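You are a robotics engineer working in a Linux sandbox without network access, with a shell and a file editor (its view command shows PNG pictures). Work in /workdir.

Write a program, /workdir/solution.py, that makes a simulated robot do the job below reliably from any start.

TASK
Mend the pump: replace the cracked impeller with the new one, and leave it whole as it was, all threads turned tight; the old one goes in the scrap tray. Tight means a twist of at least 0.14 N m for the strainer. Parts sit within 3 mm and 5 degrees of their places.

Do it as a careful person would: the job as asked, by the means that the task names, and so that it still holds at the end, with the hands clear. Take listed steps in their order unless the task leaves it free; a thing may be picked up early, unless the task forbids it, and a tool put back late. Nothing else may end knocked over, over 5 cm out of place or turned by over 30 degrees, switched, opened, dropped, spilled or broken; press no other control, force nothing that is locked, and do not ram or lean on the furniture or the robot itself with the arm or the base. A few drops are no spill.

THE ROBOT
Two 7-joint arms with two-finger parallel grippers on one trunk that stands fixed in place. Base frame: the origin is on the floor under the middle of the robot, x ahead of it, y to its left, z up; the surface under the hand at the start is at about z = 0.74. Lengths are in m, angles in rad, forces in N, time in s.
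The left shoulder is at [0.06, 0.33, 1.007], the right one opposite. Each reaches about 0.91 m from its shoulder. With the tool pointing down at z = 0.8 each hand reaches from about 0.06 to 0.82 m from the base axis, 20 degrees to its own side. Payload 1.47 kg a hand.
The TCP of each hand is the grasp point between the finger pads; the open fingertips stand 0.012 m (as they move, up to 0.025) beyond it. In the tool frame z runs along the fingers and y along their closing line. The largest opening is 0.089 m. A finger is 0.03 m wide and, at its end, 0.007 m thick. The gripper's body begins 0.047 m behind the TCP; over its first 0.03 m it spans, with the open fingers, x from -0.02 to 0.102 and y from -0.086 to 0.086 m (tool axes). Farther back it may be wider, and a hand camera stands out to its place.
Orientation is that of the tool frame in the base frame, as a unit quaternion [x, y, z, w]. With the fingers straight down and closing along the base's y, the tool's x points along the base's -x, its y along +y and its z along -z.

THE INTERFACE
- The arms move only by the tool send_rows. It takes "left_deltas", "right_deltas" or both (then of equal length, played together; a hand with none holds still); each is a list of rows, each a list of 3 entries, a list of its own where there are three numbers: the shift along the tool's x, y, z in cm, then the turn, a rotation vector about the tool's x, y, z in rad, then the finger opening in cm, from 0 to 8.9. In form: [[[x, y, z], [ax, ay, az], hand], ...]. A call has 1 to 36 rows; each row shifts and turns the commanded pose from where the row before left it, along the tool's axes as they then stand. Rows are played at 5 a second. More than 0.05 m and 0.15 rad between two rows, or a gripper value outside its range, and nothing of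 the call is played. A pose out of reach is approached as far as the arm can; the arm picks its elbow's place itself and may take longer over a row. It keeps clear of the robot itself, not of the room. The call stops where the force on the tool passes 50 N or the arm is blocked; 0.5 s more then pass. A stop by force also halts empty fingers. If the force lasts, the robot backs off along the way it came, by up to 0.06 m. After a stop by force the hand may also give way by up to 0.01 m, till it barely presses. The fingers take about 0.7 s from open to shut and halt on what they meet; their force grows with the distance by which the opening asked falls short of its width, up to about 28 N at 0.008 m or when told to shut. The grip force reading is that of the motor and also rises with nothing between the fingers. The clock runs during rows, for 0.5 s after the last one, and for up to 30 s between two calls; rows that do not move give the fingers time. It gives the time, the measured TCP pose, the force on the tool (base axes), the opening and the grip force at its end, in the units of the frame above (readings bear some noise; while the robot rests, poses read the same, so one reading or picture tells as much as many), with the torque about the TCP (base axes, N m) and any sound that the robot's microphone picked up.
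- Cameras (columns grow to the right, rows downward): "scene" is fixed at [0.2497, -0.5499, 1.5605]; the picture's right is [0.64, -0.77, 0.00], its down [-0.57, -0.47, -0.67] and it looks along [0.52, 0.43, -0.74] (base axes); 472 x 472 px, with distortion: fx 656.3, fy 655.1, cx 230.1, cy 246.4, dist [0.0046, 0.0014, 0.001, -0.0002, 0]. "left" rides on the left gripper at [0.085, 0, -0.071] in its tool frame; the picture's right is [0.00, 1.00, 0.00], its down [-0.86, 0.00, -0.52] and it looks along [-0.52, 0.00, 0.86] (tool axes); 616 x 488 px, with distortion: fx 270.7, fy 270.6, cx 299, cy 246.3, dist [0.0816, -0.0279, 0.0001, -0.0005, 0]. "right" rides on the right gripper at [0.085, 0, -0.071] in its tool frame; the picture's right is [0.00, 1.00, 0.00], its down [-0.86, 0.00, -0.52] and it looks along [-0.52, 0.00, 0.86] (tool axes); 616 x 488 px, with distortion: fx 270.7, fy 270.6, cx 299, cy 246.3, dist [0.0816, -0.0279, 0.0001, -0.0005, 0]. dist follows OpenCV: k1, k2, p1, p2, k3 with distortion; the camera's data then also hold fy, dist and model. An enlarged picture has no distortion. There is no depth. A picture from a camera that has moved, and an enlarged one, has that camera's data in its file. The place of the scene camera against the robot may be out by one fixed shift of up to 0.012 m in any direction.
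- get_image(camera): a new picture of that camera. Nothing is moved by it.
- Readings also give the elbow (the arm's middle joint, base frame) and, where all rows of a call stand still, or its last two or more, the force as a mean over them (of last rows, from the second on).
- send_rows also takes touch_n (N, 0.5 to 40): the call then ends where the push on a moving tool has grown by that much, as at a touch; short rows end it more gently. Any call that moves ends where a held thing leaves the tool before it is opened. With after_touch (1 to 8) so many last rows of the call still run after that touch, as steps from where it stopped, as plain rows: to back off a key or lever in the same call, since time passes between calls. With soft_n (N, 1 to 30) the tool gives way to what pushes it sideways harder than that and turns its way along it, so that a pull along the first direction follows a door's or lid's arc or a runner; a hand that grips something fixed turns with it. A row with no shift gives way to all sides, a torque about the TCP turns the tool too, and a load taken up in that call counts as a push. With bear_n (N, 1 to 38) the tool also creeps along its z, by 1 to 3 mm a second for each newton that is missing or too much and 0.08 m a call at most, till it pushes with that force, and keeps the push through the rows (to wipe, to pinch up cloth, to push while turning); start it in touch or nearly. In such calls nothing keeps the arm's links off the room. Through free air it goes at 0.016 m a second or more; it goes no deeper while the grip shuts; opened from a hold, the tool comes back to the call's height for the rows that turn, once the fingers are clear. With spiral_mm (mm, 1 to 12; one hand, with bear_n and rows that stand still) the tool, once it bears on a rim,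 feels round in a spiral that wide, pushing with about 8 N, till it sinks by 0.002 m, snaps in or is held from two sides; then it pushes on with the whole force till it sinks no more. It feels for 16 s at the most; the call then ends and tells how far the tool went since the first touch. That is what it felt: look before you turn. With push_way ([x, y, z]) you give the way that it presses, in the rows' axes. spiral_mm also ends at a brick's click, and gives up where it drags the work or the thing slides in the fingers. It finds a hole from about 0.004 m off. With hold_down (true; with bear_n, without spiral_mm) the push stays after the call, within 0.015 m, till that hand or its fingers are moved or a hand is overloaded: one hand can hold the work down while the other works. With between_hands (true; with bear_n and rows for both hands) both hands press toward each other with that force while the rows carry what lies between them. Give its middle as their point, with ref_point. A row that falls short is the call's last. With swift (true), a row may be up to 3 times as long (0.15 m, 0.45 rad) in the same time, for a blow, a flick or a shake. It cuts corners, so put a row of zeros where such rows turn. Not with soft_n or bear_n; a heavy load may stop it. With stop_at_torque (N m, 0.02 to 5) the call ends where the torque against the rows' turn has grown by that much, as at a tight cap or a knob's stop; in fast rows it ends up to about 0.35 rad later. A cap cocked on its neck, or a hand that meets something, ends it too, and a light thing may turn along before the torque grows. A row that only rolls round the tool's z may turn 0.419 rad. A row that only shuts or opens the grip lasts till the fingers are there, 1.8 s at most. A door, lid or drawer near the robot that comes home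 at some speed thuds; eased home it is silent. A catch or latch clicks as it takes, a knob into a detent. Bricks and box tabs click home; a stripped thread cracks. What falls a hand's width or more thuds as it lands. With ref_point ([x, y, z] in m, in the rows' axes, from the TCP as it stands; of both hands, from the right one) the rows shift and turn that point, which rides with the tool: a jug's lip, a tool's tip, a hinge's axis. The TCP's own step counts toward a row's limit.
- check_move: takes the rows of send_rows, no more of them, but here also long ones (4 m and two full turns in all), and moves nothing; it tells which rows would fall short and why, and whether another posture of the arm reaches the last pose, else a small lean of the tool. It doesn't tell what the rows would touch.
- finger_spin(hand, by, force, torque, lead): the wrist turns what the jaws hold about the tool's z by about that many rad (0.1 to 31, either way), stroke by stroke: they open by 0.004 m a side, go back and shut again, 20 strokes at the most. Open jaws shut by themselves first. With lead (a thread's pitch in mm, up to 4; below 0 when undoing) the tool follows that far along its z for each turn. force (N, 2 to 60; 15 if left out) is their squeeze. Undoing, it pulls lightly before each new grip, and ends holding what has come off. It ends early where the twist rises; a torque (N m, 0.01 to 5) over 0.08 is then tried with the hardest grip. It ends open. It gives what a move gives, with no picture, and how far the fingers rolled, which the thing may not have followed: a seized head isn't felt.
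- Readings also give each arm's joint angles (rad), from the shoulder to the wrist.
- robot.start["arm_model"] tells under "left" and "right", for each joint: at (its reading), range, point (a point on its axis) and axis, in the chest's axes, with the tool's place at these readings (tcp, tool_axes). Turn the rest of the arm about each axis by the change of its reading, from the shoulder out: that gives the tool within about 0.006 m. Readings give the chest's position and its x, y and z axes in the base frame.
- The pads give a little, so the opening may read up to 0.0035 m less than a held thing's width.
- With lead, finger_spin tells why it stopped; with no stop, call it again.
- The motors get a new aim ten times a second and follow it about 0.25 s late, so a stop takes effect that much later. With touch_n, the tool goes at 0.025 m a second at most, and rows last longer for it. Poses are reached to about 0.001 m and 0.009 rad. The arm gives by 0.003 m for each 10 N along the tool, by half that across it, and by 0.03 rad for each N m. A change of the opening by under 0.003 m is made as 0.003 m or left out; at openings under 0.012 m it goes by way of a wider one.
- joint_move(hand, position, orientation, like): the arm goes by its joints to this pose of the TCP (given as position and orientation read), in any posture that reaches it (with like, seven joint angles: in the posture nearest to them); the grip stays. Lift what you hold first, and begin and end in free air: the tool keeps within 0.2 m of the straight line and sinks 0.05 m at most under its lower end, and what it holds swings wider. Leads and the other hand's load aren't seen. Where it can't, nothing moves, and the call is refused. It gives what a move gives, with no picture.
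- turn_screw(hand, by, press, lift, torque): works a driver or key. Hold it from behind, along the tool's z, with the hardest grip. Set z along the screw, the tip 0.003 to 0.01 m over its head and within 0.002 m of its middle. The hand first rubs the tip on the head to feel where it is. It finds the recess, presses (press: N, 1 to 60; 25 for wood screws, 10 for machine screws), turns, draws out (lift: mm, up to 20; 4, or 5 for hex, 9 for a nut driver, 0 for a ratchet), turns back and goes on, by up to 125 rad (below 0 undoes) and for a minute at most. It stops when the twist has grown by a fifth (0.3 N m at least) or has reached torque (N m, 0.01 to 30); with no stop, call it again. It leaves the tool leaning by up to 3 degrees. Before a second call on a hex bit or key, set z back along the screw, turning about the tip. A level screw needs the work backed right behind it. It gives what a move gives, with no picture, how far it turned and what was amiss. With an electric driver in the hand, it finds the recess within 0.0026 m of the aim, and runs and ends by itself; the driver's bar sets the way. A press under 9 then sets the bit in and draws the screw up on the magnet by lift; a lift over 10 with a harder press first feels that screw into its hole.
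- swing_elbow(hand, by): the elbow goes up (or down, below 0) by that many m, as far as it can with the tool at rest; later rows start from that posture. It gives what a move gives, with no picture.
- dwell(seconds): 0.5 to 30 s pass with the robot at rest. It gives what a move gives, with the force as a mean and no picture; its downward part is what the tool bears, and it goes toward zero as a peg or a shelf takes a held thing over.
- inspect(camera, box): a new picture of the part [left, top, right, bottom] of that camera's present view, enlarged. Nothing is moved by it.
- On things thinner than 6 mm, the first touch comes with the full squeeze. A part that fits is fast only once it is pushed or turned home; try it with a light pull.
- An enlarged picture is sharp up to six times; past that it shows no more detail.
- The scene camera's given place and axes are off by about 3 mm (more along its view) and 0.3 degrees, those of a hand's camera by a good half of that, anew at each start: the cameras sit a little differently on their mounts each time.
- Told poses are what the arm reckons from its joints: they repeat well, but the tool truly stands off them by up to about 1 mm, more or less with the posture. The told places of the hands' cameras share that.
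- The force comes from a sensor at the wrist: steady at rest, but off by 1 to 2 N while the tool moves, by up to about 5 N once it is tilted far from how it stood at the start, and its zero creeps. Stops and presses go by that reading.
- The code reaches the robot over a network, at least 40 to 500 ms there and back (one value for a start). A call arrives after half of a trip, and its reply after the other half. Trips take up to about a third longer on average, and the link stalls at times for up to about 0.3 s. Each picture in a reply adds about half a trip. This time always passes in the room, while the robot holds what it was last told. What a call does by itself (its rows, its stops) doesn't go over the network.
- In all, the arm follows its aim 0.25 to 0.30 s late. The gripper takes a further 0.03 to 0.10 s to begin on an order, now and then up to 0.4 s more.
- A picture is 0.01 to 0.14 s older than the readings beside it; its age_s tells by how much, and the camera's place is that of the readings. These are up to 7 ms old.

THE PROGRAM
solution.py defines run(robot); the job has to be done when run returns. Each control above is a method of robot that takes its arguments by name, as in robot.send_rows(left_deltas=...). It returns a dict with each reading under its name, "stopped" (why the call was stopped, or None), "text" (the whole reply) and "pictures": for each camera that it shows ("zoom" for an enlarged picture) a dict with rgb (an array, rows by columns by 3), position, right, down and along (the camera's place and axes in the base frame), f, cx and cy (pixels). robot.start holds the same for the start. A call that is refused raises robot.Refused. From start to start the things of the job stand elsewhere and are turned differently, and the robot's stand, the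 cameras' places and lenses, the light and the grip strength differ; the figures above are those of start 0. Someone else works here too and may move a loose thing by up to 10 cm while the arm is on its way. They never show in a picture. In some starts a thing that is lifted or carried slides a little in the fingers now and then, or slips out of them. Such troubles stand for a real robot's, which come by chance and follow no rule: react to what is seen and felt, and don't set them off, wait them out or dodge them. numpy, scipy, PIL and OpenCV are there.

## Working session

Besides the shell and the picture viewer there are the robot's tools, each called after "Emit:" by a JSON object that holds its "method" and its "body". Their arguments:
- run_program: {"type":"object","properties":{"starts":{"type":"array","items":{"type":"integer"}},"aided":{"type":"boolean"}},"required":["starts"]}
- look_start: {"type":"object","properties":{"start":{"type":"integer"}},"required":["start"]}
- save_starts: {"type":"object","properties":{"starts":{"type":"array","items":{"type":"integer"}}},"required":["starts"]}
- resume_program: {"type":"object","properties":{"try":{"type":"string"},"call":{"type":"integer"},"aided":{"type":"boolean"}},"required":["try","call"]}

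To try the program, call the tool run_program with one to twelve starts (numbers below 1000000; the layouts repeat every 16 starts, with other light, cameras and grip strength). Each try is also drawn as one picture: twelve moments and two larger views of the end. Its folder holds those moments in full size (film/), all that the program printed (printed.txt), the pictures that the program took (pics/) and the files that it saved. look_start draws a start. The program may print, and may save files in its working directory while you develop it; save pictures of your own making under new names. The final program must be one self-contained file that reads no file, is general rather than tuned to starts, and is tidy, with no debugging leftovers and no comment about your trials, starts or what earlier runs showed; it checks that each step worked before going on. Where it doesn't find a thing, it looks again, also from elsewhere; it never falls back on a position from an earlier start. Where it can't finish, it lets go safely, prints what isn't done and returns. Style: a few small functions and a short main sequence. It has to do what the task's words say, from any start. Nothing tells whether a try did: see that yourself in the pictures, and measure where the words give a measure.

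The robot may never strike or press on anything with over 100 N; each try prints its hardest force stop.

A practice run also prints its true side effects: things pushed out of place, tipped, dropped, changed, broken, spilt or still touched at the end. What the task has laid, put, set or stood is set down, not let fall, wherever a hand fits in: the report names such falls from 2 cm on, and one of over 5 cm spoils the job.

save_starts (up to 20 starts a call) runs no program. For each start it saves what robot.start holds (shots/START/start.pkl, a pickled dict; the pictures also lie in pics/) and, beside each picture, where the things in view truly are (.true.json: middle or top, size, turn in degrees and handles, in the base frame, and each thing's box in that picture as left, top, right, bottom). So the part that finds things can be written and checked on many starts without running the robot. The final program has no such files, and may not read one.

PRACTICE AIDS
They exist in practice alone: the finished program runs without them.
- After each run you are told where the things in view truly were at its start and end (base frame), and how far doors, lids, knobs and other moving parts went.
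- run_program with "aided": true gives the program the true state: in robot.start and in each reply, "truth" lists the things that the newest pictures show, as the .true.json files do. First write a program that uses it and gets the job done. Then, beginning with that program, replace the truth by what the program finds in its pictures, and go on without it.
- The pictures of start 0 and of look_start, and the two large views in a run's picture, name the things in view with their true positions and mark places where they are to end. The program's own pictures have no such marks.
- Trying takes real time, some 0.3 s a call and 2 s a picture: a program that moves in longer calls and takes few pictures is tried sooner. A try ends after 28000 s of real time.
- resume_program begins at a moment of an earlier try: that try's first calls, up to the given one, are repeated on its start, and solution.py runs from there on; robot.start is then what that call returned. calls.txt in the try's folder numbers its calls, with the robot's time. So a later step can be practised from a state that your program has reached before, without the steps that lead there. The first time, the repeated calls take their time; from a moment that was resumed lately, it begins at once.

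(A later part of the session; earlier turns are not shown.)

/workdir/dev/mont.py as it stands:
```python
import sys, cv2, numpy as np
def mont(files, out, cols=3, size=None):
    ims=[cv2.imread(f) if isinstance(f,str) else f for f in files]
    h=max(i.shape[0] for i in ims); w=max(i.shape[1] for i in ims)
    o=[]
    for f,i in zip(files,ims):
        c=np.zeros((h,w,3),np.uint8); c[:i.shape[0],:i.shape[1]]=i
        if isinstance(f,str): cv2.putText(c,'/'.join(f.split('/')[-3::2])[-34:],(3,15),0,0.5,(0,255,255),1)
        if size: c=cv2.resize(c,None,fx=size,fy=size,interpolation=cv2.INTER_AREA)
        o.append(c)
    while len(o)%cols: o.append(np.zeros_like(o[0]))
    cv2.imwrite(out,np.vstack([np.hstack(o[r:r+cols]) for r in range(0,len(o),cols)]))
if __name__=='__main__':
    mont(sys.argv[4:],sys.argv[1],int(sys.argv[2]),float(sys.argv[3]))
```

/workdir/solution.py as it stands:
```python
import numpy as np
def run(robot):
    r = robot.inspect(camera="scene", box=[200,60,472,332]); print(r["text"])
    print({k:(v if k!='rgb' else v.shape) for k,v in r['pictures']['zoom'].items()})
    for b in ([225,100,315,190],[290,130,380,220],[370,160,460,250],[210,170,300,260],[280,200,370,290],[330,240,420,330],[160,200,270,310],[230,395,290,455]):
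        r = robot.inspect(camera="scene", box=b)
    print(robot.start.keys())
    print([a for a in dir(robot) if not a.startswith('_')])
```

View /workdir/dev/m.png

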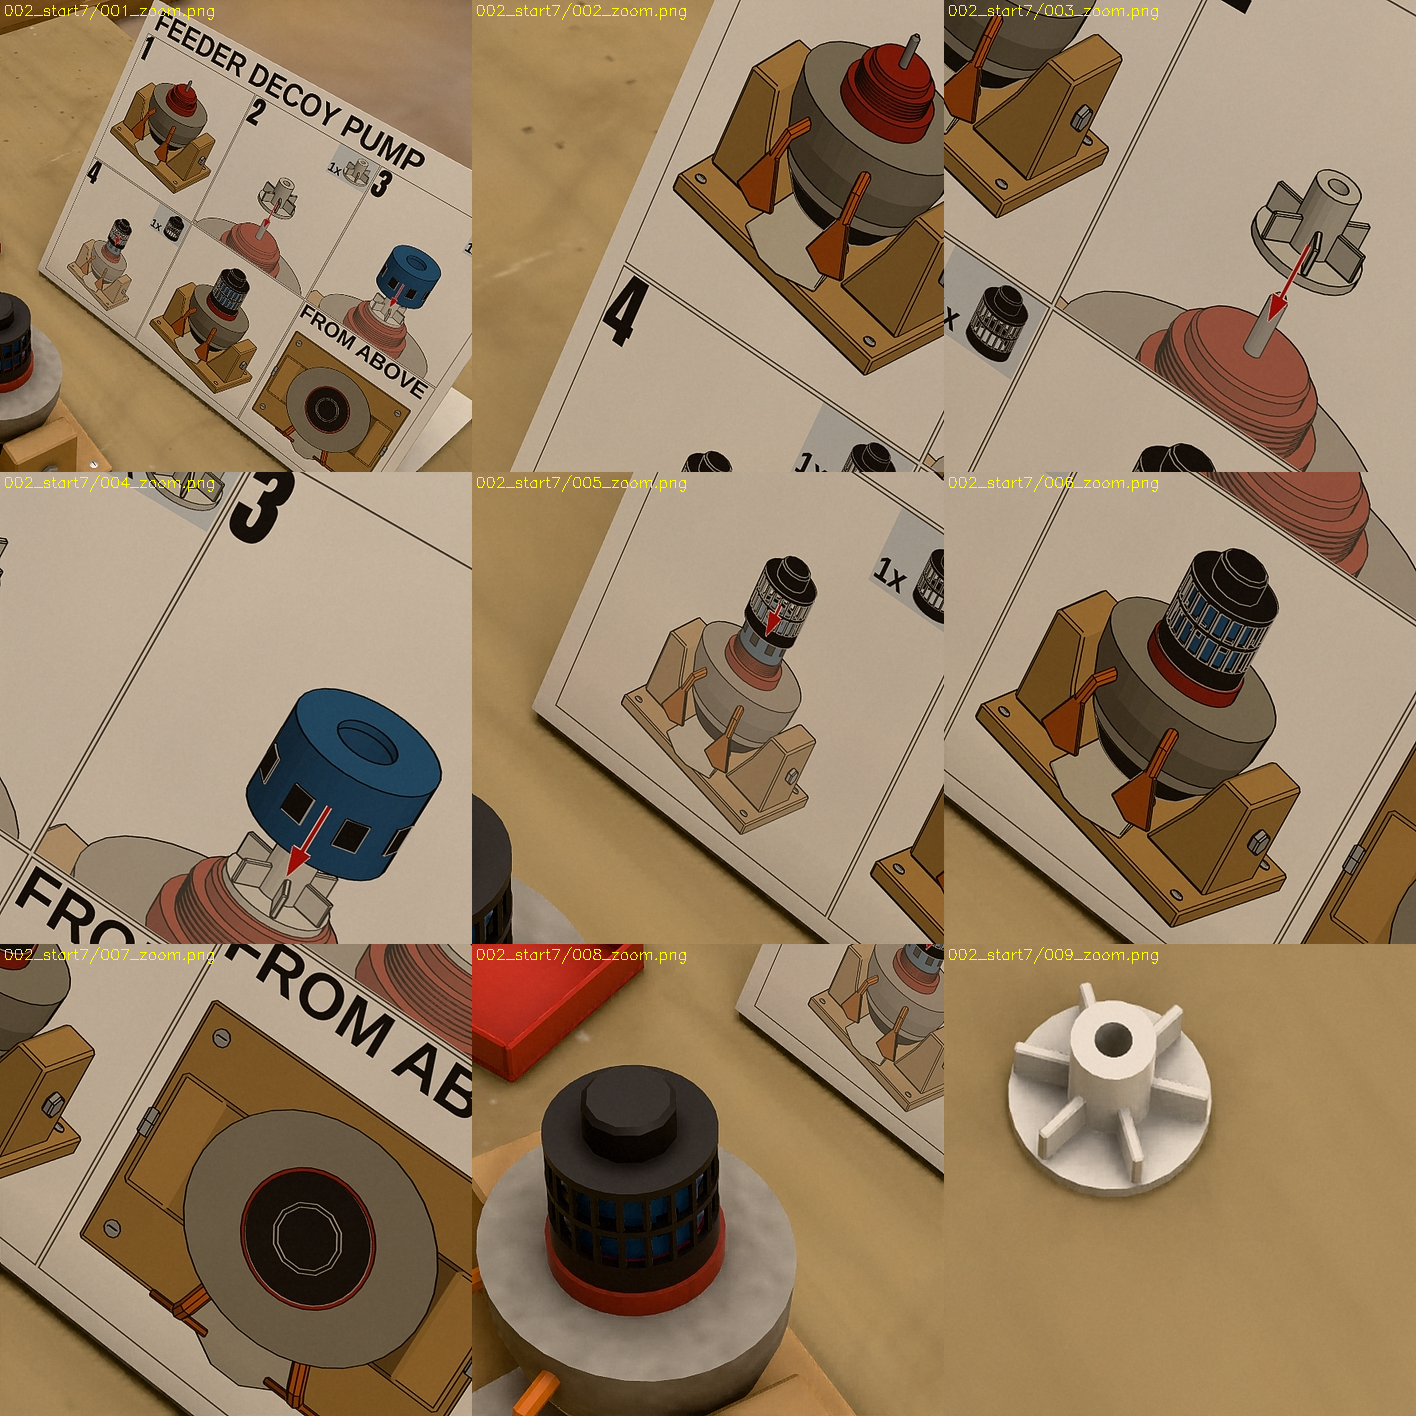

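```bash
cd /workdir; cat > dev/geo.py <<'EOF'
import pickle, numpy as np, cv2, json
def load(s): return pickle.load(open(f'/workdir/shots/{s}/start.pkl','rb'))
def loadpic(path):
    p=json.load(open(path.replace('.png','.json')))
    for k in ('position','right','down','along'): p[k]=np.array(p[k])
    p['rgb']=cv2.imread(path)[:,:,::-1].copy()
    return p
def K(p): return np.array([[p['f'],0,p['cx']],[0,p.get('fy',p['f']),p['cy']],[0,0,1.]])
def ray(p,uv):
    n=cv2.undistortPoints(np.array(uv,float).reshape(-1,1,2),K(p),np.array(p.get('dist',[0]*5),float)).reshape(-1,2)
    return n[:,:1]*p['right']+n[:,1:]*p['down']+p['along']
def onz(p,uv,z):
    d=ray(p,uv); return p['position']+d*((z-p['position'][2])/d[:,2:])
def proj(p,X):
    R=np.array([p['right'],p['down'],p['along']]); c=(np.array(X,float).reshape(-1,3)-p['position'])@R.T
    return cv2.projectPoints(c,np.zeros(3),np.zeros(3),K(p),np.array(p.get('dist',[0]*5),float))[0].reshape(-1,2)
def tri(obs):
    A=np.zeros((3,3)); b=np.zeros(3)
    for p,uv in obs:
        d=ray(p,uv)[0]; d/=np.linalg.norm(d); M=np.eye(3)-np.outer(d,d); A+=M; b+=M@p['position']
    return np.linalg.solve(A,b)
EOF
python3 -c "
import sys; sys.path.insert(0,'dev')
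from geo import *
np.set_printoptions(precision=3,suppress=True)
off=lambda s:np.array([472*(s%4),472*((s%8)//4)])
cards={7:[(1639,687),(1823,832),(1703,533)],0:[(190,240),(393,412),(248,82)],9:[(689,141),(805,264),(743,21)],12:[(203,625),(349,779),(277,472)],5:[(553,828),(741,697),(472,640)],10:[(1047,350),(1174,229),(960,219)],11:[(1641,192),(1783,308),(1695,70)],3:[(1666,188),(1803,327),(1738,50)],4:[(294,699),(421,826),(361,583)],14:[(1211,745),(1364,852),(1269,625)],15:[(1516,768),(1640,670),(1432,657)]}
for s,c in cards.items():
    p=load(s)['pictures']['scene']; c=np.array(c)-off(s)
    b=onz(p,c[:2],0.74); d=ray(p,c[2])[0]; t=(b[0,1]-p['position'][1])/d[1]
    print(s,b[0],b[1],p['position']+t*d)
trays={0:None,2:(1174,252),3:(1642,218),4:(240,718),5:(630,834),7:(1578,675),8:(222,297),9:(649,189),11:(1555,222),12:(154,710),13:(590,843),15:(1621,827)}
for s,c in trays.items():
    if c: print(s,onz(load(s)['pictures']['scene'],np.array(c)-off(s),0.75))
ims=[np.ascontiguousarray(load(s)['pictures'][c]['rgb'][:,:,::-1]) for s,c in [(5,'right'),(8,'right'),(15,'right'),(13,'left'),(10,'left'),(11,'right')]]
from mont import mont
mont(ims,'dev/m.png',3)
"
```

```text
7 [0.762 0.231 0.74 ] [ 0.84  -0.183  0.74 ] [0.884 0.231 1.021]
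0 [ 0.79  -0.015  0.74 ] [ 0.728 -0.445  0.74 ] [ 0.941 -0.015  0.977]
9 [0.751 0.304 0.74 ] [ 0.756 -0.124  0.74 ] [0.885 0.304 0.998]
12 [0.791 0.328 0.74 ] [ 0.818 -0.082  0.74 ] [0.937 0.328 1.006]
5 [0.845 0.217 0.74 ] [ 0.852 -0.202  0.74 ] [0.943 0.217 1.035]
10 [0.877 0.168 0.74 ] [ 0.772 -0.218  0.74 ] [0.984 0.168 1.044]
11 [0.839 0.099 0.74 ] [ 0.84  -0.323  0.74 ] [0.99  0.099 1.001]
3 [0.775 0.257 0.74 ] [ 0.846 -0.155  0.74 ] [0.906 0.257 1.015]
4 [0.842 0.068 0.74 ] [ 0.824 -0.346  0.74 ] [0.994 0.068 1.002]
14 [0.81  0.074 0.74 ] [ 0.843 -0.356  0.74 ] [0.955 0.074 1.   ]
15 [0.867 0.266 0.74 ] [ 0.757 -0.073  0.74 ] [0.981 0.266 1.026]
2 [[0.595 0.131 0.75 ]]
3 [[0.692 0.175 0.75 ]]
4 [[0.691 0.072 0.75 ]]
5 [[0.749 0.147 0.75 ]]
7 [[0.675 0.31  0.75 ]]
8 [[0.659 0.102 0.75 ]]
9 [[0.592 0.203 0.75 ]]
11 [[0.635 0.152 0.75 ]]
12 [[0.619 0.185 0.75 ]]
13 [[0.697 0.24  0.75 ]]
15 [[0.615 0.291 0.75 ]]
```

View /workdir/dev/m.png

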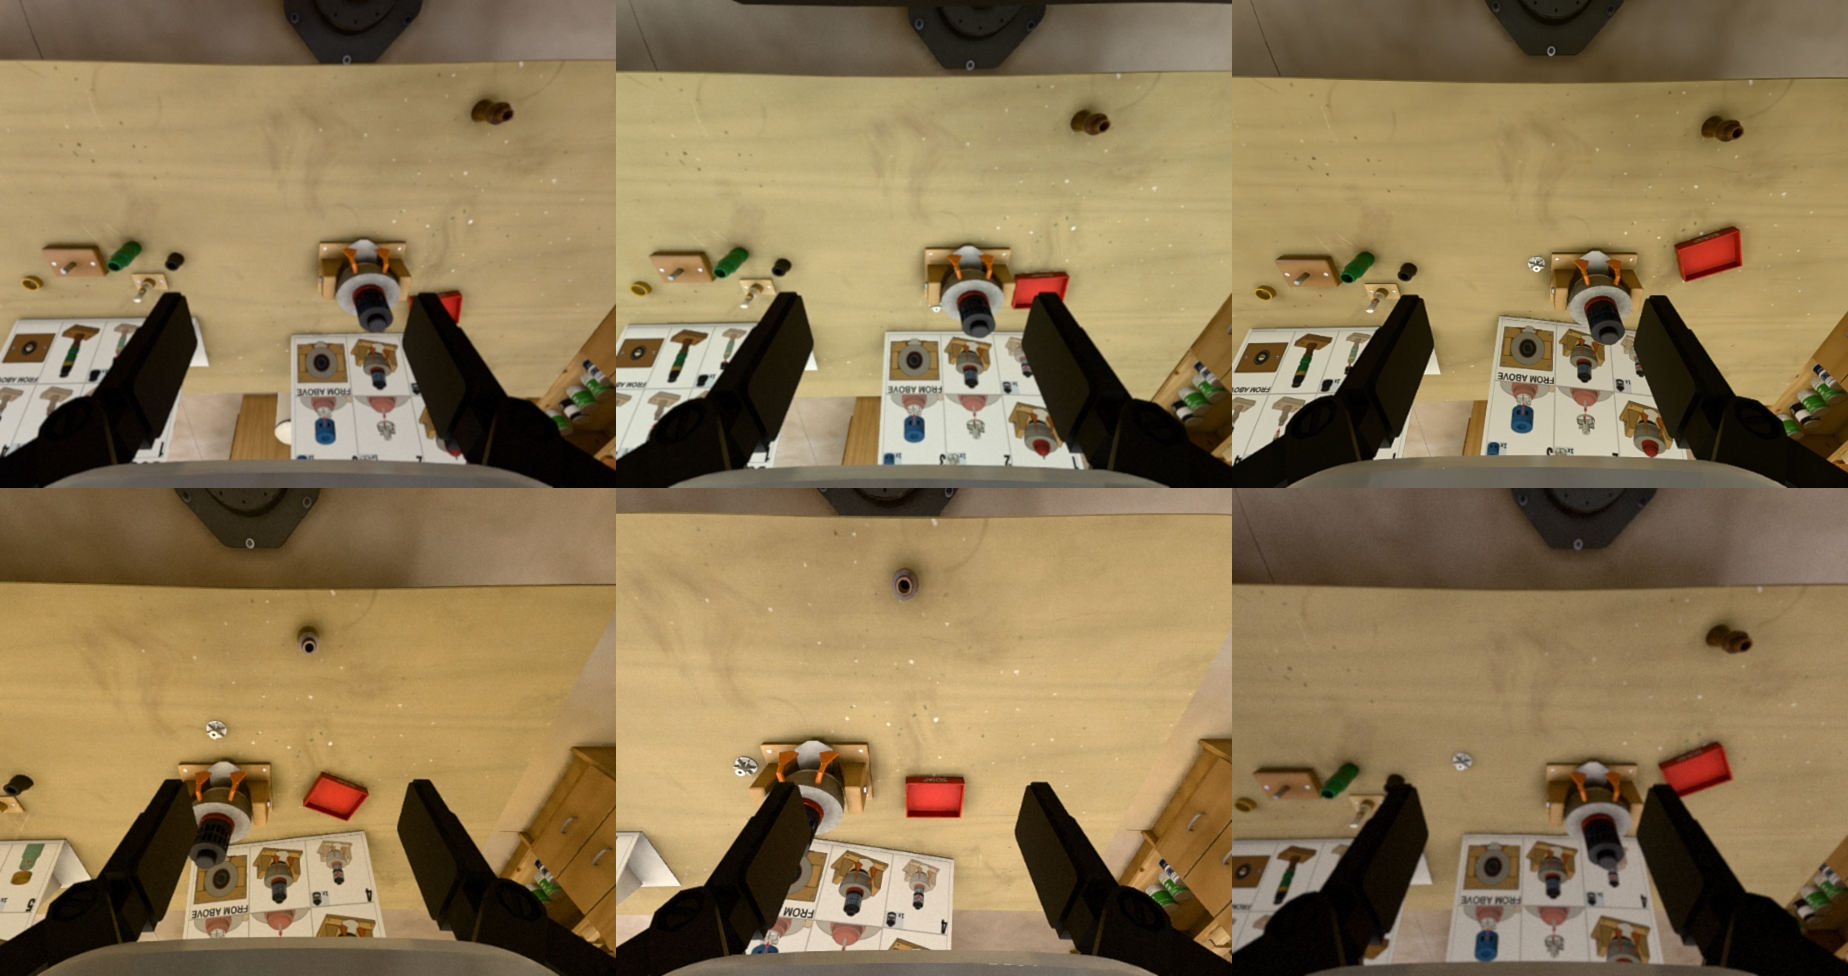

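```bash
cd /workdir; cat > dev/lib.py <<'EOF'
import numpy as np, cv2
from scipy.spatial.transform import Rotation as Rot
np.set_printoptions(precision=4, suppress=True, linewidth=150)
def down(yaw, lean=0.0):
    return Rot.from_euler('z', yaw).as_matrix() @ np.diag([-1., 1, -1]) @ Rot.from_euler('y', lean).as_matrix()
def project(p, X):
    R=np.array([p['right'],p['down'],p['along']]); c=(np.array(X,float).reshape(-1,3)-p['position'])@R.T
    K=np.array([[p['f'],0,p['cx']],[0,p.get('fy',p['f']),p['cy']],[0,0,1.]])
    return cv2.projectPoints(c,np.zeros(3),np.zeros(3),K,np.array(p.get('dist',[0]*5),float))[0].reshape(-1,2)
CAMR=np.array([[0,1,0],[-0.8557,0,-0.5175],[-0.5175,0,0.8557]])
class X:
    def __init__(s, robot):
        s.robot=robot; s.r=dict(robot.start); s.op={h:s.r[h+'_opening'] for h in('left','right')}
    def call(s, name, show=False, **k):
        r=getattr(s.robot,name)(**k); s.r.update({a:b for a,b in r.items()}); 
        if show: print(name, {a:b for a,b in k.items() if 'deltas' not in a}, '->', r['text'])
        return r
    def pose(s,h): return np.array(s.r[h+'_position']), Rot.from_quat(s.r[h+'_orientation']).as_matrix()
    def rows(s,h,p,R=None,op=None,step=0.03,turn=0.12):
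        p0,R0=s.pose(h); R=R0 if R is None else R; p=np.array(p,float)
        rv=Rot.from_matrix(R0.T@R).as_rotvec(); n=int(max(1,np.ceil(np.linalg.norm(p-p0)/step),np.ceil(np.linalg.norm(rv)/turn)))
        if op is not None: s.op[h]=op
        out=[]
        for i in range(n):
            Ri=R0@Rot.from_rotvec(rv*i/n).as_matrix()
            out.append([list(Ri.T@(p-p0)/n*100),list(rv/n),float(np.clip(s.op[h]*100,0,8.9))])
        return out
    def go(s,h,p,R=None,op=None,step=0.03,show=False,**k):
        rows=s.rows(h,p,R,op,step)
        for i in range(0,len(rows),36):
            r=s.call('send_rows',show,**{h+'_deltas':rows[i:i+36]},**k)
        s.say(h,r); return r
    def say(s,h,r):
        p,R=s.pose(h)
        print(f"t={s.r['time']:.1f} {h} p={p} z={R[:,2]} yaw={np.degrees(np.arctan2(-R[1,0],-R[0,0])):.1f} F={np.array(s.r[h+'_wrist_force'])} T={np.array(s.r[h+'_wrist_torque'])} op={s.r[h+'_opening']} gf={s.r[h+'_gripper_force']} q7={s.r[h+'_joint angles'][6]} stop={r['stopped']}")
    def grip(s,h,op,show=False):
        s.op[h]=op; r=s.call('send_rows',show,**{h+'_deltas':[[[0,0,0],[0,0,0],op*100]]}); s.say(h,r); return r
    def cam(s,h):
        if h=='scene': return s.robot.start['pictures']['scene'] if 'scene' in s.robot.start['pictures'] else s.call('get_image',camera='scene')['pictures']['scene']
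        p,R=s.pose(h); A=CAMR@R.T
        return dict(position=p+R@[0.085,0,-0.071],right=A[0],down=A[1],along=A[2],f=270.7,cx=300,cy=245)
    def zoom(s,h,X,r):
        c=s.cam(h); uv=project(c,X)[0]; d=(np.array(X)-c['position'])@c['along']; w=r*c['f']/d
        W,H=(472,472) if h=='scene' else (616,488); wx=w*W/H
        b=[int(np.clip(uv[0]-wx,0,W-2*wx)),int(np.clip(uv[1]-w,0,H-2*w))]; b+=[int(b[0]+2*wx),int(b[1]+2*w)]
        return s.call('inspect',camera=h,box=b)['pictures']['zoom']
    def truth(s,show=True):
        T={t['name']:t for t in s.r.get('truth',[]) if 'centre' in t}
        if show:
            for n,t in T.items(): print('   truth',n,t['centre'],t['size'],t['yaw'],t['tilt'],t['foot_top_z'])
        return T
EOF
cat > dev/e1.py <<'EOF'
def run(robot):
    x=X(robot); T=x.truth(); P=np.array(T['strainer']['centre']); h='left'
    R=down(np.radians(0))
    r=x.call('check_move',True,left_deltas=x.rows(h,[0.67,0.01,0.96],R,step=0.05))
    r=x.call('check_move',True,left_deltas=x.rows(h,[0.67,0.01,0.99],R,step=0.05))
    r=x.call('check_move',True,right_deltas=x.rows('right',[0.741,-0.034,0.76],R,step=0.05))
    print({k:v for k,v in r.items() if k not in('text',)})
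    x.go(h,[P[0],P[1],0.98],R,show=True)
    print(x.r['pictures'].keys())
    x.zoom(h,[P[0],P[1],0.88],0.06)
    x.go(h,[P[0],P[1],0.94],R)
    x.zoom(h,[P[0],P[1],0.88],0.05)
    x.go(h,[P[0],P[1],0.89],R,touch_n=5)
    r=x.call('finger_spin',True,hand=h,by=-6.0,lead=-3.0,force=20)
    print({k:v for k,v in r.items() if k not in('text','truth')})
    x.call('get_image',camera=h); x.truth()
    x.zoom('scene',[P[0],P[1],0.88],0.06)
EOF
cat dev/lib.py dev/e1.py > solution.py
```

```text
(no output)
```

Emit:
{"method": "run_program", "body": {"starts": [7], "aided": true}}

```text
start 7: the program ran to its end; ended at 37 s after 11 calls; force stops 0; side effects: none; picture: runs/003_start7/film.png
truly, at the start (base frame, m): new impeller middle [0.594, -0.135, 0.751], turned -106.0 degrees; pump cover middle [0.62, 0.06, 0.878], turned -90.0 degrees; strainer middle [0.62, 0.06, 0.883], turned -90.0 degrees; scrap tray top [0.676, 0.309, 0.744], turned -67.0 degrees; call insert middle [0.315, 0.22, 0.771], turned -86.0 degrees
truly, at the end (base frame, m): new impeller middle [0.594, -0.135, 0.751], turned -106.0 degrees; pump cover middle [0.62, 0.06, 0.878], turned -90.0 degrees; strainer middle [0.62, 0.06, 0.885], turned -106.0 degrees; scrap tray top [0.676, 0.309, 0.744], turned -67.0 degrees; leaflet middle [0.892, 0.042, 0.873], turned -79.0 degrees; scrap tray middle [0.676, 0.309, 0.751], turned -67.0 degrees; call insert middle [0.315, 0.22, 0.771], turned -86.0 degrees; mouthpiece middle [0.6, -0.34, 0.754], turned -90.0 degrees
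888 gf=0.1 q7=-2.772 stop=None
finger_spin {'hand': 'left', 'by': -6.0, 'lead': -3.0, 'force': 20} -> time: 36.2
left_position: [0.6199, 0.0603, 0.8932]
left_orientation: [0.99, -0.138, 0.002, -0.002]
left_wrist_force: [0.1, 0.1, 0.1]
left_mean force: [0.03, 0.05, 0.2]
left_wrist_torque: [-0.01, 0.02, -0.01]
left_opening: 0.0724
left_gripper_force: 0.0
left_joint angles: [0.775, 0.62, -0.436, 1.45, 0.271, 1.129, 0.017]
left_elbow: [0.2252, 0.1999, 1.2181]
right_position: [0.3686, -0.1318, 1.1577]
right_orientation: [0.0, 1.0, 0.0, 0.0]
right_wrist_force: [0.2, -0.1, 0.0]
right_mean force: [0.28, -0.17, -0.05]
right_wrist_torque: [0.02, 0.04, 0.0]
right_opening: 0.0888
right_gripper_force: 0.0
right_joint angles: [1.03, -0.356, -0.347, 1.822, -0.119, 1.655, -2.449]
right_elbow: [0.0469, -0.3871, 1.2989]
chest position: [-0.0001, -0.0, 1.0071]
chest axes: [[1.0, 0.0, 0.0], [0.0, 1.0, 0.0], [0.0, 0.0, 1.0]]
fingers rolled: -6.004
strokes: 3
{'stopped': None, 'time': 36.2, 'left_position': [0.6199, 0.0603, 0.8932], 'left_orientation': [0.99, -0.138, 0.002, -0.002], 'left_wrist_force': [0.1, 0.1, 0.1], 'left_mean force': [0.03, 0.05, 0.2], 'left_wrist_torque': [-0.01, 0.02, -0.01], 'left_opening': 0.0724, 'left_gripper_force': 0.0, 'left_joint angles': [0.775, 0.62, -0.436, 1.45, 0.271, 1.129, 0.017], 'left_elbow': [0.2252, 0.1999, 1.2181], 'right_position': [0.3686, -0.1318, 1.1577], 'right_orientation': [0.0, 1.0, 0.0, 0.0], 'right_wrist_force': [0.2, -0.1, 0.0], 'right_mean force': [0.28, -0.17, -0.05], 'right_wrist_torque': [0.02, 0.04, 0.0], 'right_opening': 0.0888, 'right_gripper_force': 0.0, 'right_joint angles': [1.03, -0.356, -0.347, 1.822, -0.119, 1.655, -2.449], 'right_elbow': [0.0469, -0.3871, 1.2989], 'chest position': [-0.0001, -0.0, 1.0071], 'chest axes': [[1.0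, 0.0, 0.0], [0.0, 1.0, 0.0], [0.0, 0.0, 1.0]], 'fingers rolled': -6.004, 'strokes': 3, 'pictures': {}}
   truth new impeller [0.594, -0.135, 0.751] [0.036, 0.034, 0.023] -106.0 0 [0.74, 0.763]
   truth pump cover [0.62, 0.06, 0.878] [0.049, 0.046, 0.033] -90.0 0 [0.862, 0.895]
   truth strainer [0.62, 0.06, 0.885] [0.058, 0.057, 0.065] -106.0 0 [0.852, 0.917]
   truth leaflet [0.892, 0.042, 0.873] [0.42, 0.193, 0.265] -79.0 0 [0.74, 1.005]
   truth scrap tray [0.676, 0.309, 0.751] [0.11, 0.09, 0.022] -67.0 0 [0.74, 0.762]
   truth call insert [0.315, 0.22, 0.771] [0.034, 0.032, 0.063] -86.0 0 [0.74, 0.803]
   truth mouthpiece [0.6, -0.34, 0.754] [0.034, 0.032, 0.028] -90.0 0 [0.74, 0.768]
```

```bash
cd /workdir; head -c 2500 runs/003_start7/printed.txt | cut -c1-600; grep '^t=' runs/003_start7/printed.txt; cat runs/003_start7/calls.txt; ls runs/003_start7/pics; python3 dev/mont.py dev/m.png 3 0.9 runs/003_start7/pics/00[1-9]*.png
```

```text
   truth new impeller [0.594, -0.135, 0.751] [0.036, 0.034, 0.023] -106.0 0 [0.74, 0.763]
   truth pump cover [0.62, 0.06, 0.878] [0.049, 0.046, 0.033] -90.0 0 [0.862, 0.895]
   truth strainer [0.62, 0.06, 0.883] [0.058, 0.057, 0.065] -90.0 0 [0.85, 0.915]
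   truth call insert [0.315, 0.22, 0.771] [0.034, 0.032, 0.063] -86.0 0 [0.74, 0.803]
check_move {} -> every row is in reach
check_move {} -> left hand would fall short: row 9 (row 9: the arm is stretched; short by 0.007 m and 0.0 rad; no clear posture reaches the last pose from here; it does with the tool turned by [0.0, -0.262, 0.0] rad about the base axes)
check_move {} -> right hand would fall short: row 12 (row 12: the arm is stretched; short by 0.024 m and 0.0 rad; no clear posture reaches the last pose from here; it does with the tool turned by [0.367, -0.367, 0.0] rad about the base axes)
{'stopped': None, 'right hand would fall short': 'row 12 (row 12: the arm is stretched; short by 0.024 m and 0.0 rad; no clear posture reaches the last pose from here; it does with the tool turned by [0.367, -0.367, 0.0] rad about the base axes)', 'truth': [{'name': 'new impeller', 'centre': [0.594, -0.135, 0.751], 'size': [0.036, 0.034, 0.023], 'yaw': -106.0, 'tilt': 0, 'foot_top_z': [0.74, 0.763]}, {'name': 'pump cover', 'centre': [0.62, 0.06, 0.878], 'size': [0.049, 0.046, 0.033], 'yaw': -90.0, 'tilt': 0, 'foot_top_z': [0.862, 0.895]}, {'name': 'strainer', 'centre': [0.62, 0.06, 0.883], 'si
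send_rows {} -> time: 4.5
left_position: [0.6199, 0.0601, 0.9816]
left_orientation: [0.0, 1.0, 0.0, 0.0]
left_wrist_force: [0.1, -0.1, 0.0]
left_wrist_torque: [0.02, 0.02, -0.01]
left_opening: 0.0888
left_gripper_force: 0.0
left_joint angles: [0.593, 0.543, -0.209, 1.269, 0.112, 1.342, -2.754]
left_elbow: [0.228, 0.2301, 1.231]
right_position: [0.3686, -0.1317, 1.1576]
right_orientation: [0.0, 1.0, 0.0, 0.0]
right_wrist_force: [0.1, -0.2, -0.1]
right_wrist_torque: [0.03, 0.01, 0.0]
right_opening: 0.0888
right_gripper_force: 0.1
right_joint angles: [1.03, -0.356, -0.347, 1.822, -0.119, 1.655, -2.449]
right_elbow: [0.0469, -0.3871, 1.2989]
left joints allow a turn about the tool's z of: [0.349, -6.
t=4.5 left p=[0.6199 0.0601 0.9816] z=[ 0.  0. -1.] yaw=-0.0 F=[ 0.1 -0.1  0. ] T=[ 0.02  0.02 -0.01] op=0.0888 gf=0.0 q7=-2.754 stop=None
t=6.7 left p=[0.62   0.0602 0.9391] z=[-0.002  0.    -1.   ] yaw=-0.0 F=[0.  0.  0.1] T=[ 0.01  0.01 -0.02] op=0.0888 gf=0.0 q7=-2.754 stop=None
t=9.7 left p=[0.62   0.0598 0.89  ] z=[-0.002  0.    -1.   ] yaw=-0.0 F=[ 0.1 -0.1  0.1] T=[0.01 0.02 0.  ] op=0.0888 gf=0.1 q7=-2.772 stop=None
1 0.1 s check_move
2 0.3 s check_move
3 0.5 s check_move
4 4.5 s send_rows
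5 4.7 s inspect
6 6.7 s send_rows
7 6.9 s inspect
8 9.7 s send_rows
9 36.2 s finger_spin
10 36.4 s get_image
11 36.7 s inspect
000_left.json
000_left.png
000_right.json
000_right.png
000_scene.json
000_scene.png
005_zoom.json
005_zoom.png
008_zoom.json
008_zoom.png
012_left.json
012_left.png
013_zoom.json
013_zoom.png
```

View /workdir/dev/m.png

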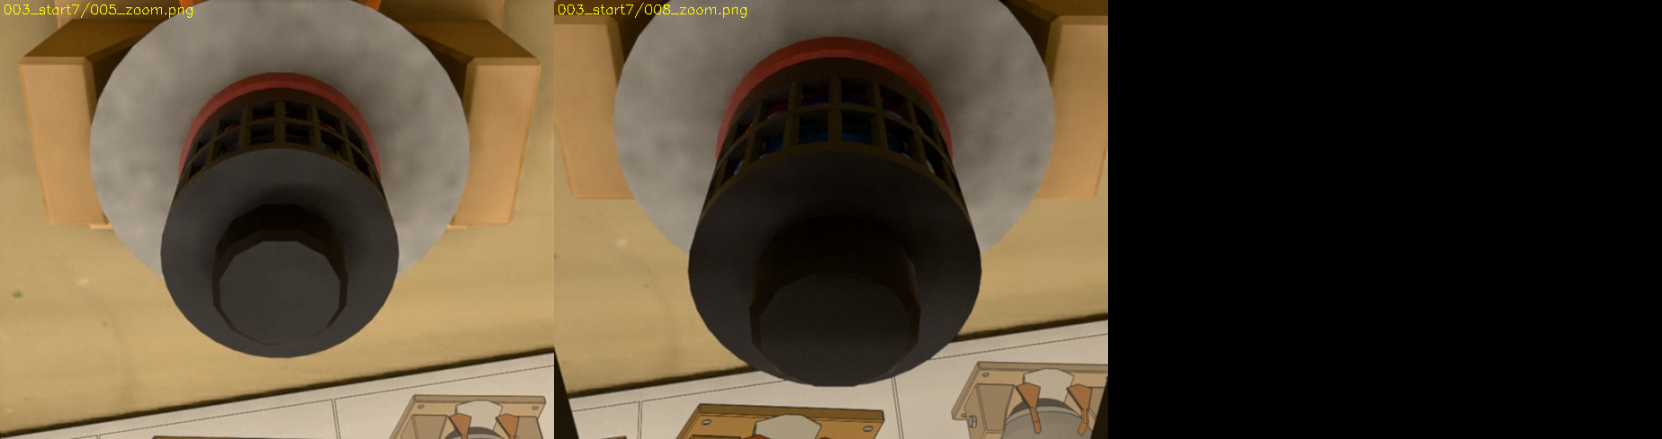

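```bash
cd /workdir; cat >> dev/lib.py <<'EOF'
def extra(r):
    print('   >>', {k:v for k,v in r.items() if k not in('text','truth','pictures','time') and not k.startswith(('left_','right_','chest'))})
EOF
cat > dev/e2.py <<'EOF'
def run(robot):
    x=X(robot); P=np.array([0.62,0.06,0.88]); h='left'
    for i in range(5):
        r=x.call('finger_spin',False,hand=h,by=-6.283,lead=-2.0,force=20); x.say(h,r); extra(r)
        x.call('get_image',camera=h); print(x.truth(False).get('strainer'))
        if x.r[h+'_opening']<0.062: print(r['text'][-400:]); break
    p,R=x.pose(h); x.op[h]=0.03
    x.zoom('scene',[P[0],P[1],0.88],0.06)
    x.go(h,[p[0],p[1],0.955],step=0.005)
    x.call('get_image',camera=h); x.truth()
    x.zoom('scene',[P[0],P[1],0.9],0.06)
    x.zoom(h,[P[0],P[1],0.9],0.06)
EOF
cat dev/lib.py dev/e2.py > solution.py
```

```text
(no output)
```

Emit:
{"method": "resume_program", "body": {"try": "003_start7", "call": 9, "aided": true}}

```text
start 7: the program ran to its end; ended at 125 s after 13 calls; force stops 0; side effects: strainer is still touched; picture: runs/004_start7/film.png
truly, at the start (base frame, m): new impeller middle [0.594, -0.135, 0.751], turned -106.0 degrees; pump cover middle [0.62, 0.06, 0.878], turned -90.0 degrees; strainer middle [0.62, 0.06, 0.883], turned -90.0 degrees; scrap tray top [0.676, 0.309, 0.744], turned -67.0 degrees; call insert middle [0.315, 0.22, 0.771], turned -86.0 degrees
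truly, at the end (base frame, m): new impeller middle [0.594, -0.135, 0.751], turned -106.0 degrees; pump cover middle [0.62, 0.06, 0.878], turned -90.0 degrees; strainer middle [0.619, 0.06, 0.944], turned 55.0 degrees; cracked impeller middle [0.62, 0.06, 0.879], turned -90.0 degrees; scrap tray top [0.676, 0.309, 0.744], turned -67.0 degrees; leaflet middle [0.892, 0.042, 0.873], turned -79.0 degrees; scrap tray middle [0.676, 0.309, 0.751], turned -67.0 degrees; call insert middle [0.315, 0.22, 0.771], turned -86.0 degrees; mouthpiece middle [0.6, -0.34, 0.754], turned -90.0 degrees
t=74.0 left p=[0.6201 0.06   0.8958] z=[ 0.0062  0.0012 -1.    ] yaw=164.5 F=[0.2 0.  0.2] T=[ 0.01  0.03 -0.01] op=0.0724 gf=0.1 q7=0.112 stop=None
   >> {'stopped': None, 'fingers rolled': -6.283, 'strokes': 4}
{'name': 'strainer', 'centre': [0.62, 0.06, 0.887], 'size': [0.058, 0.057, 0.065], 'yaw': -105.0, 'tilt': 0, 'foot_top_z': [0.854, 0.919]}
t=111.2 left p=[0.62   0.06   0.8986] z=[ 0.0107  0.0046 -0.9999] yaw=164.6 F=[-0.1 -0.1  0.2] T=[ 0.03 -0.01  0.  ] op=0.0724 gf=0.0 q7=0.169 stop=None
   >> {'stopped': None, 'fingers rolled': -6.283, 'strokes': 4}
{'name': 'strainer', 'centre': [0.62, 0.06, 0.889], 'size': [0.058, 0.057, 0.065], 'yaw': -105.0, 'tilt': 0, 'foot_top_z': [0.856, 0.921]}
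t=120.2 left p=[0.6193 0.0604 0.9047] z=[ 0.0126  0.0065 -0.9999] yaw=-35.6 F=[ 0.1 -0.2  0. ] T=[ 0.03  0.02 -0.01] op=0.0583 gf=28.0 q7=2.794 stop=it has come off its thread and is still held
   >> {'stopped': 'it has come off its thread and is still held', 'fingers rolled': -2.793, 'strokes': 2}
{'name': 'strainer', 'centre': [0.619, 0.06, 0.894], 'size': [0.058, 0.057, 0.065], 'yaw': 55.0, 'tilt': 1, 'foot_top_z': [0.861, 0.928]}
.1, -0.3]
right_wrist_torque: [-0.01, -0.01, 0.0]
right_opening: 0.0888
right_gripper_force: 0.1
right_joint angles: [1.03, -0.356, -0.347, 1.822, -0.119, 1.655, -2.449]
right_elbow: [0.0469, -0.3871, 1.2989]
chest position: [-0.0001, -0.0, 1.0071]
chest axes: [[1.0, 0.0, 0.0], [0.0, 1.0, 0.0], [0.0, 0.0, 1.0]]
fingers rolled: -2.793
strokes: 2
stopped: it has come off its thread and is still held
t=124.0 left p=[0.6187 0.0605 0.9547] z=[ 0.0126  0.0065 -0.9999] yaw=-35.6 F=[ 0.1 -0.2  0.1] T=[ 0.03  0.04 -0.02] op=0.0583 gf=28.0 q7=2.812 stop=None
   truth new impeller [0.594, -0.135, 0.751] [0.036, 0.034, 0.023] -106.0 0 [0.74, 0.763]
   truth pump cover [0.62, 0.06, 0.878] [0.049, 0.046, 0.033] -90.0 0 [0.862, 0.895]
   truth strainer [0.619, 0.06, 0.944] [0.058, 0.057, 0.065] 55.0 1 [0.911, 0.978]
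   truth cracked impeller [0.62, 0.06, 0.879] [0.036, 0.034, 0.023] -90.0 0 [0.868, 0.891]
   truth leaflet [0.892, 0.042, 0.873] [0.42, 0.193, 0.265] -79.0 0 [0.74, 1.005]
   truth scrap tray [0.676, 0.309, 0.751] [0.11, 0.09, 0.022] -67.0 0 [0.74, 0.762]
   truth call insert [0.315, 0.22, 0.771] [0.034, 0.032, 0.063] -86.0 0 [0.74, 0.803]
   truth mouthpiece [0.6, -0.34, 0.754] [0.034, 0.032, 0.028] -90.0 0 [0.74, 0.768]
```

```bash
cd /workdir; ls runs/004_start7/pics/*.png; cat runs/004_start7/calls.txt | tail -14;  python3 dev/mont.py dev/m.png 4 0.8 $(ls runs/004_start7/pics/*.png | tail -4)
```

```text
runs/004_start7/pics/015_left.png
runs/004_start7/pics/018_left.png
runs/004_start7/pics/021_left.png
runs/004_start7/pics/022_scene.png
runs/004_start7/pics/023_zoom.png
runs/004_start7/pics/025_left.png
runs/004_start7/pics/026_scene.png
runs/004_start7/pics/027_zoom.png
runs/004_start7/pics/028_zoom.png
9 36.2 s finger_spin
10 74.0 s finger_spin
11 74.2 s get_image
12 111.2 s finger_spin
13 111.4 s get_image
14 120.2 s finger_spin
15 120.4 s get_image
16 120.7 s get_image
17 121.0 s inspect
18 124.0 s send_rows
19 124.2 s get_image
20 124.5 s get_image
21 124.8 s inspect
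22 125.1 s inspect
```

View /workdir/dev/m.png

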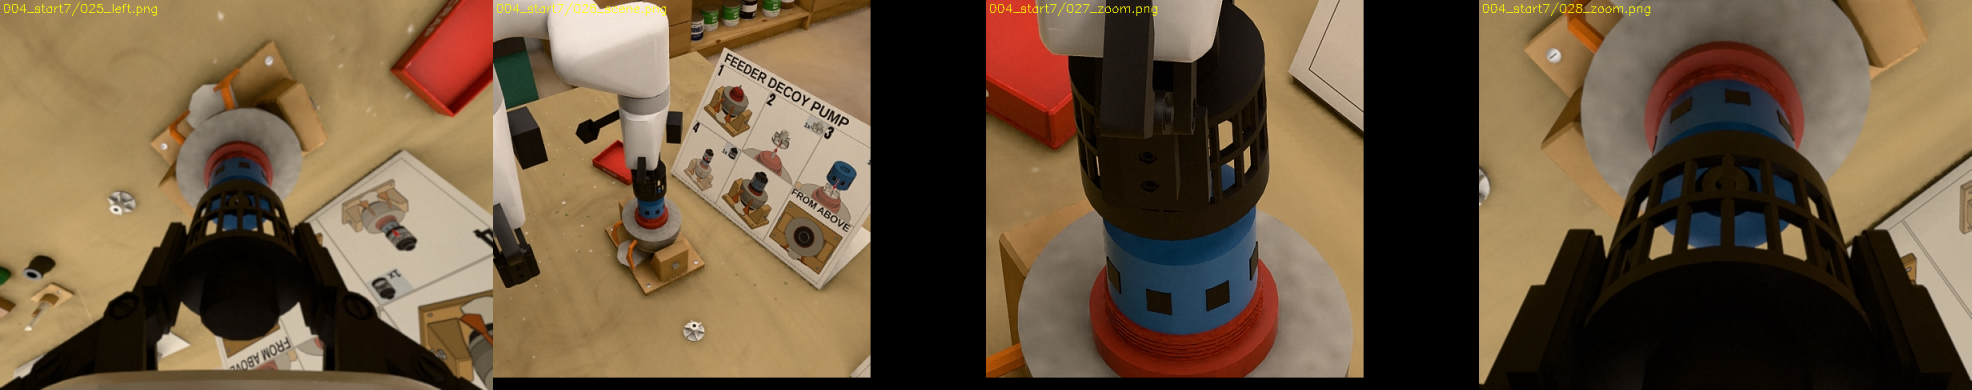

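```bash
cd /workdir; python3 - <<'EOF'
s=open('dev/lib.py').read()
a=s.index("    def rows("); b=s.index("    def go(")
s=s[:a]+'''    def rows(s,h,p,R=None,op=None,step=0.03,turn=0.12):
        p0,R0=s.pose(h); R=R0 if R is None else R; p=np.array(p,float)
        sg=1 if h=='left' else -1; sh=np.array([0.06,0.33*sg])
        hd=lambda q: np.arctan2(q[1]-sh[1],q[0]-sh[0]); yw=lambda M: np.arctan2(-M[0,1],M[1,1])
        dy=(yw(R)-yw(R0)+np.pi)%(2*np.pi)-np.pi
        q7=s.r[h+'_joint angles'][6]+sg*(dy-(hd(p)-hd(p0)))
        if abs(q7)>np.pi: dy-=sg*np.sign(q7)*2*np.pi
        rz=lambda a: Rot.from_euler('z',a).as_matrix()
        w=Rot.from_matrix(R0.T@rz(-dy)@R).as_rotvec()
        n=int(max(1,np.ceil(np.linalg.norm(p-p0)/step),np.ceil((np.linalg.norm(w)+abs(dy))/turn)))
        if op is not None: s.op[h]=op
        Rs=[rz(dy*i/n)@R0@Rot.from_rotvec(w*i/n).as_matrix() for i in range(n+1)]
        return [[list(A.T@(p-p0)/n*100),list(Rot.from_matrix(A.T@B).as_rotvec()),float(np.clip(s.op[h]*100,0,8.9))] for A,B in zip(Rs,Rs[1:])]
'''+s[b:]
open('dev/lib.py','w').write(s)
EOF
cat > dev/e3.py <<'EOF'
def run(robot):
    x=X(robot); P=np.array([0.62,0.06,0.88]); h='left'; x.op[h]=0.03
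    R=down(np.radians(0))
    x.go(h,[0.45,0.15,0.955],R)
    x.go(h,[0.45,0.15,0.80],R)
    x.go(h,[0.45,0.15,0.775],R,touch_n=3,step=0.004)
    x.grip(h,0.089); x.go(h,[0.45,0.15,0.86],R)
    x.call('get_image',camera=h); x.truth()
    x.go(h,[0.45,0.15,0.96],R)
    x.go(h,[0.62,0.06,0.96],R)
    x.zoom(h,[0.62,0.06,0.88],0.04)
    x.zoom('scene',[0.62,0.06,0.88],0.045)
    x.go(h,[0.62,0.06,0.885],R,op=0.07,touch_n=5)
    x.grip(h,0.03)
    x.zoom(h,[0.62,0.06,0.88],0.035)
    for i in range(5):
        x.go(h,[0.62,0.06,0.885+0.002*(i+1)],R)
    x.go(h,[0.62,0.06,0.935],R,step=0.005)
    x.call('get_image',camera=h); x.truth()
    x.go(h,[0.45,0.03,0.935],R)
    x.go(h,[0.45,0.03,0.78],R)
    x.go(h,[0.45,0.03,0.755],R,touch_n=3,step=0.004)
    x.grip(h,0.089); x.go(h,[0.45,0.03,0.85],R)
    x.zoom(h,[0.45,0.03,0.76],0.04)
    x.go(h,[0.45,0.03,0.94],R)
    x.go(h,[0.62,0.06,0.94],R)
    x.zoom(h,[0.62,0.06,0.88],0.035); x.truth()
    x.zoom('scene',[0.62,0.06,0.88],0.04)
EOF
cat dev/lib.py dev/e3.py > solution.py
```

```text
(no output)
```

Emit:
{"method": "resume_program", "body": {"try": "004_start7", "call": 20, "aided": true}}

```text
start 7: the program ran to its end; ended at 173 s after 31 calls; force stops 0; side effects: none; picture: runs/005_start7/film.png
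truly, at the start (base frame, m): new impeller middle [0.594, -0.135, 0.751], turned -106.0 degrees; pump cover middle [0.62, 0.06, 0.878], turned -90.0 degrees; strainer middle [0.62, 0.06, 0.883], turned -90.0 degrees; scrap tray top [0.676, 0.309, 0.744], turned -67.0 degrees; call insert middle [0.315, 0.22, 0.771], turned -86.0 degrees
truly, at the end (base frame, m): new impeller middle [0.594, -0.135, 0.751], turned -106.0 degrees; pump cover middle [0.45, 0.03, 0.756], turned -90.0 degrees; strainer middle [0.451, 0.15, 0.772], turned 90.0 degrees; cracked impeller middle [0.62, 0.06, 0.879], turned -90.0 degrees; scrap tray top [0.676, 0.309, 0.744], turned -67.0 degrees; leaflet middle [0.892, 0.042, 0.873], turned -79.0 degrees; scrap tray middle [0.676, 0.309, 0.751], turned -67.0 degrees; call insert middle [0.315, 0.22, 0.771], turned -86.0 degrees; mouthpiece middle [0.6, -0.34, 0.754], turned -90.0 degrees
0 0 [0.74, 0.763]
   truth pump cover [0.62, 0.059, 0.929] [0.049, 0.046, 0.033] -90.0 0 [0.912, 0.945]
   truth strainer [0.451, 0.15, 0.772] [0.058, 0.057, 0.065] 90.0 0 [0.74, 0.805]
   truth cracked impeller [0.62, 0.06, 0.879] [0.036, 0.034, 0.023] -90.0 0 [0.868, 0.891]
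   truth leaflet [0.892, 0.042, 0.873] [0.42, 0.193, 0.265] -79.0 0 [0.74, 1.005]
   truth scrap tray [0.676, 0.309, 0.751] [0.11, 0.09, 0.022] -67.0 0 [0.74, 0.762]
   truth call insert [0.315, 0.22, 0.771] [0.034, 0.032, 0.063] -86.0 0 [0.74, 0.803]
   truth mouthpiece [0.6, -0.34, 0.754] [0.034, 0.032, 0.028] -90.0 0 [0.74, 0.768]
t=162.3 left p=[0.449  0.0313 0.9342] z=[ 0.002  0.004 -1.   ] yaw=-0.0 F=[-0.2 -0.1  0.3] T=[ 0.02 -0.01 -0.01] op=0.0483 gf=27.8 q7=-2.48 stop=None
t=164.2 left p=[0.4512 0.0294 0.7807] z=[ 0.002 -0.004 -1.   ] yaw=0.1 F=[-0.1  0.   0.3] T=[-0.01 -0.01 -0.02] op=0.0483 gf=27.8 q7=-2.503 stop=None
t=166.3 left p=[0.4502 0.0304 0.7633] z=[ 0.    -0.002 -1.   ] yaw=0.1 F=[-0.5  0.1  1.1] T=[ 0.02 -0.02 -0.01] op=0.0483 gf=28.4 q7=-2.503 stop=stopped in row 7 (left hand): the force on the tool changed by as much as was asked; the commanded pose now lies on the row's line, as far along as the tool got
t=167.6 left p=[0.4501 0.0305 0.7632] z=[-0.002 -0.002 -1.   ] yaw=-0.5 F=[-0.1  0.   0.3] T=[ 0.   -0.01 -0.01] op=0.0883 gf=0.0 q7=-2.51 stop=None
t=169.0 left p=[0.4495 0.0289 0.8503] z=[-0.002  0.    -1.   ] yaw=-0.0 F=[-0.4  0.3  0.3] T=[-0.04 -0.05 -0.01] op=0.0883 gf=0.1 q7=-2.489 stop=None
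t=170.6 left p=[0.4502 0.0298 0.9397] z=[ 0.004  0.006 -1.   ] yaw=0.1 F=[-0.5 -0.1  0.1] T=[ 0.02 -0.07 -0.03] op=0.0883 gf=0.1 q7=-2.478 stop=None
t=172.7 left p=[0.6202 0.0607 0.9394] z=[-0.004  0.    -1.   ] yaw=-0.0 F=[-0.2  0.   0.2] T=[ 0.   -0.03 -0.01] op=0.0883 gf=0.1 q7=-2.723 stop=None
   truth new impeller [0.594, -0.135, 0.751] [0.036, 0.034, 0.023] -106.0 0 [0.74, 0.763]
   truth pump cover [0.45, 0.03, 0.756] [0.049, 0.046, 0.033] -90.0 0 [0.74, 0.773]
   truth strainer [0.451, 0.15, 0.772] [0.058, 0.057, 0.065] 90.0 0 [0.74, 0.805]
   truth cracked impeller [0.62, 0.06, 0.879] [0.036, 0.034, 0.023] -90.0 0 [0.868, 0.891]
   truth leaflet [0.892, 0.042, 0.873] [0.42, 0.193, 0.265] -79.0 0 [0.74, 1.005]
   truth scrap tray [0.676, 0.309, 0.751] [0.11, 0.09, 0.022] -67.0 0 [0.74, 0.762]
   truth call insert [0.315, 0.22, 0.771] [0.034, 0.032, 0.063] -86.0 0 [0.74, 0.803]
   truth mouthpiece [0.6, -0.34, 0.754] [0.034, 0.032, 0.028] -90.0 0 [0.74, 0.768]
```

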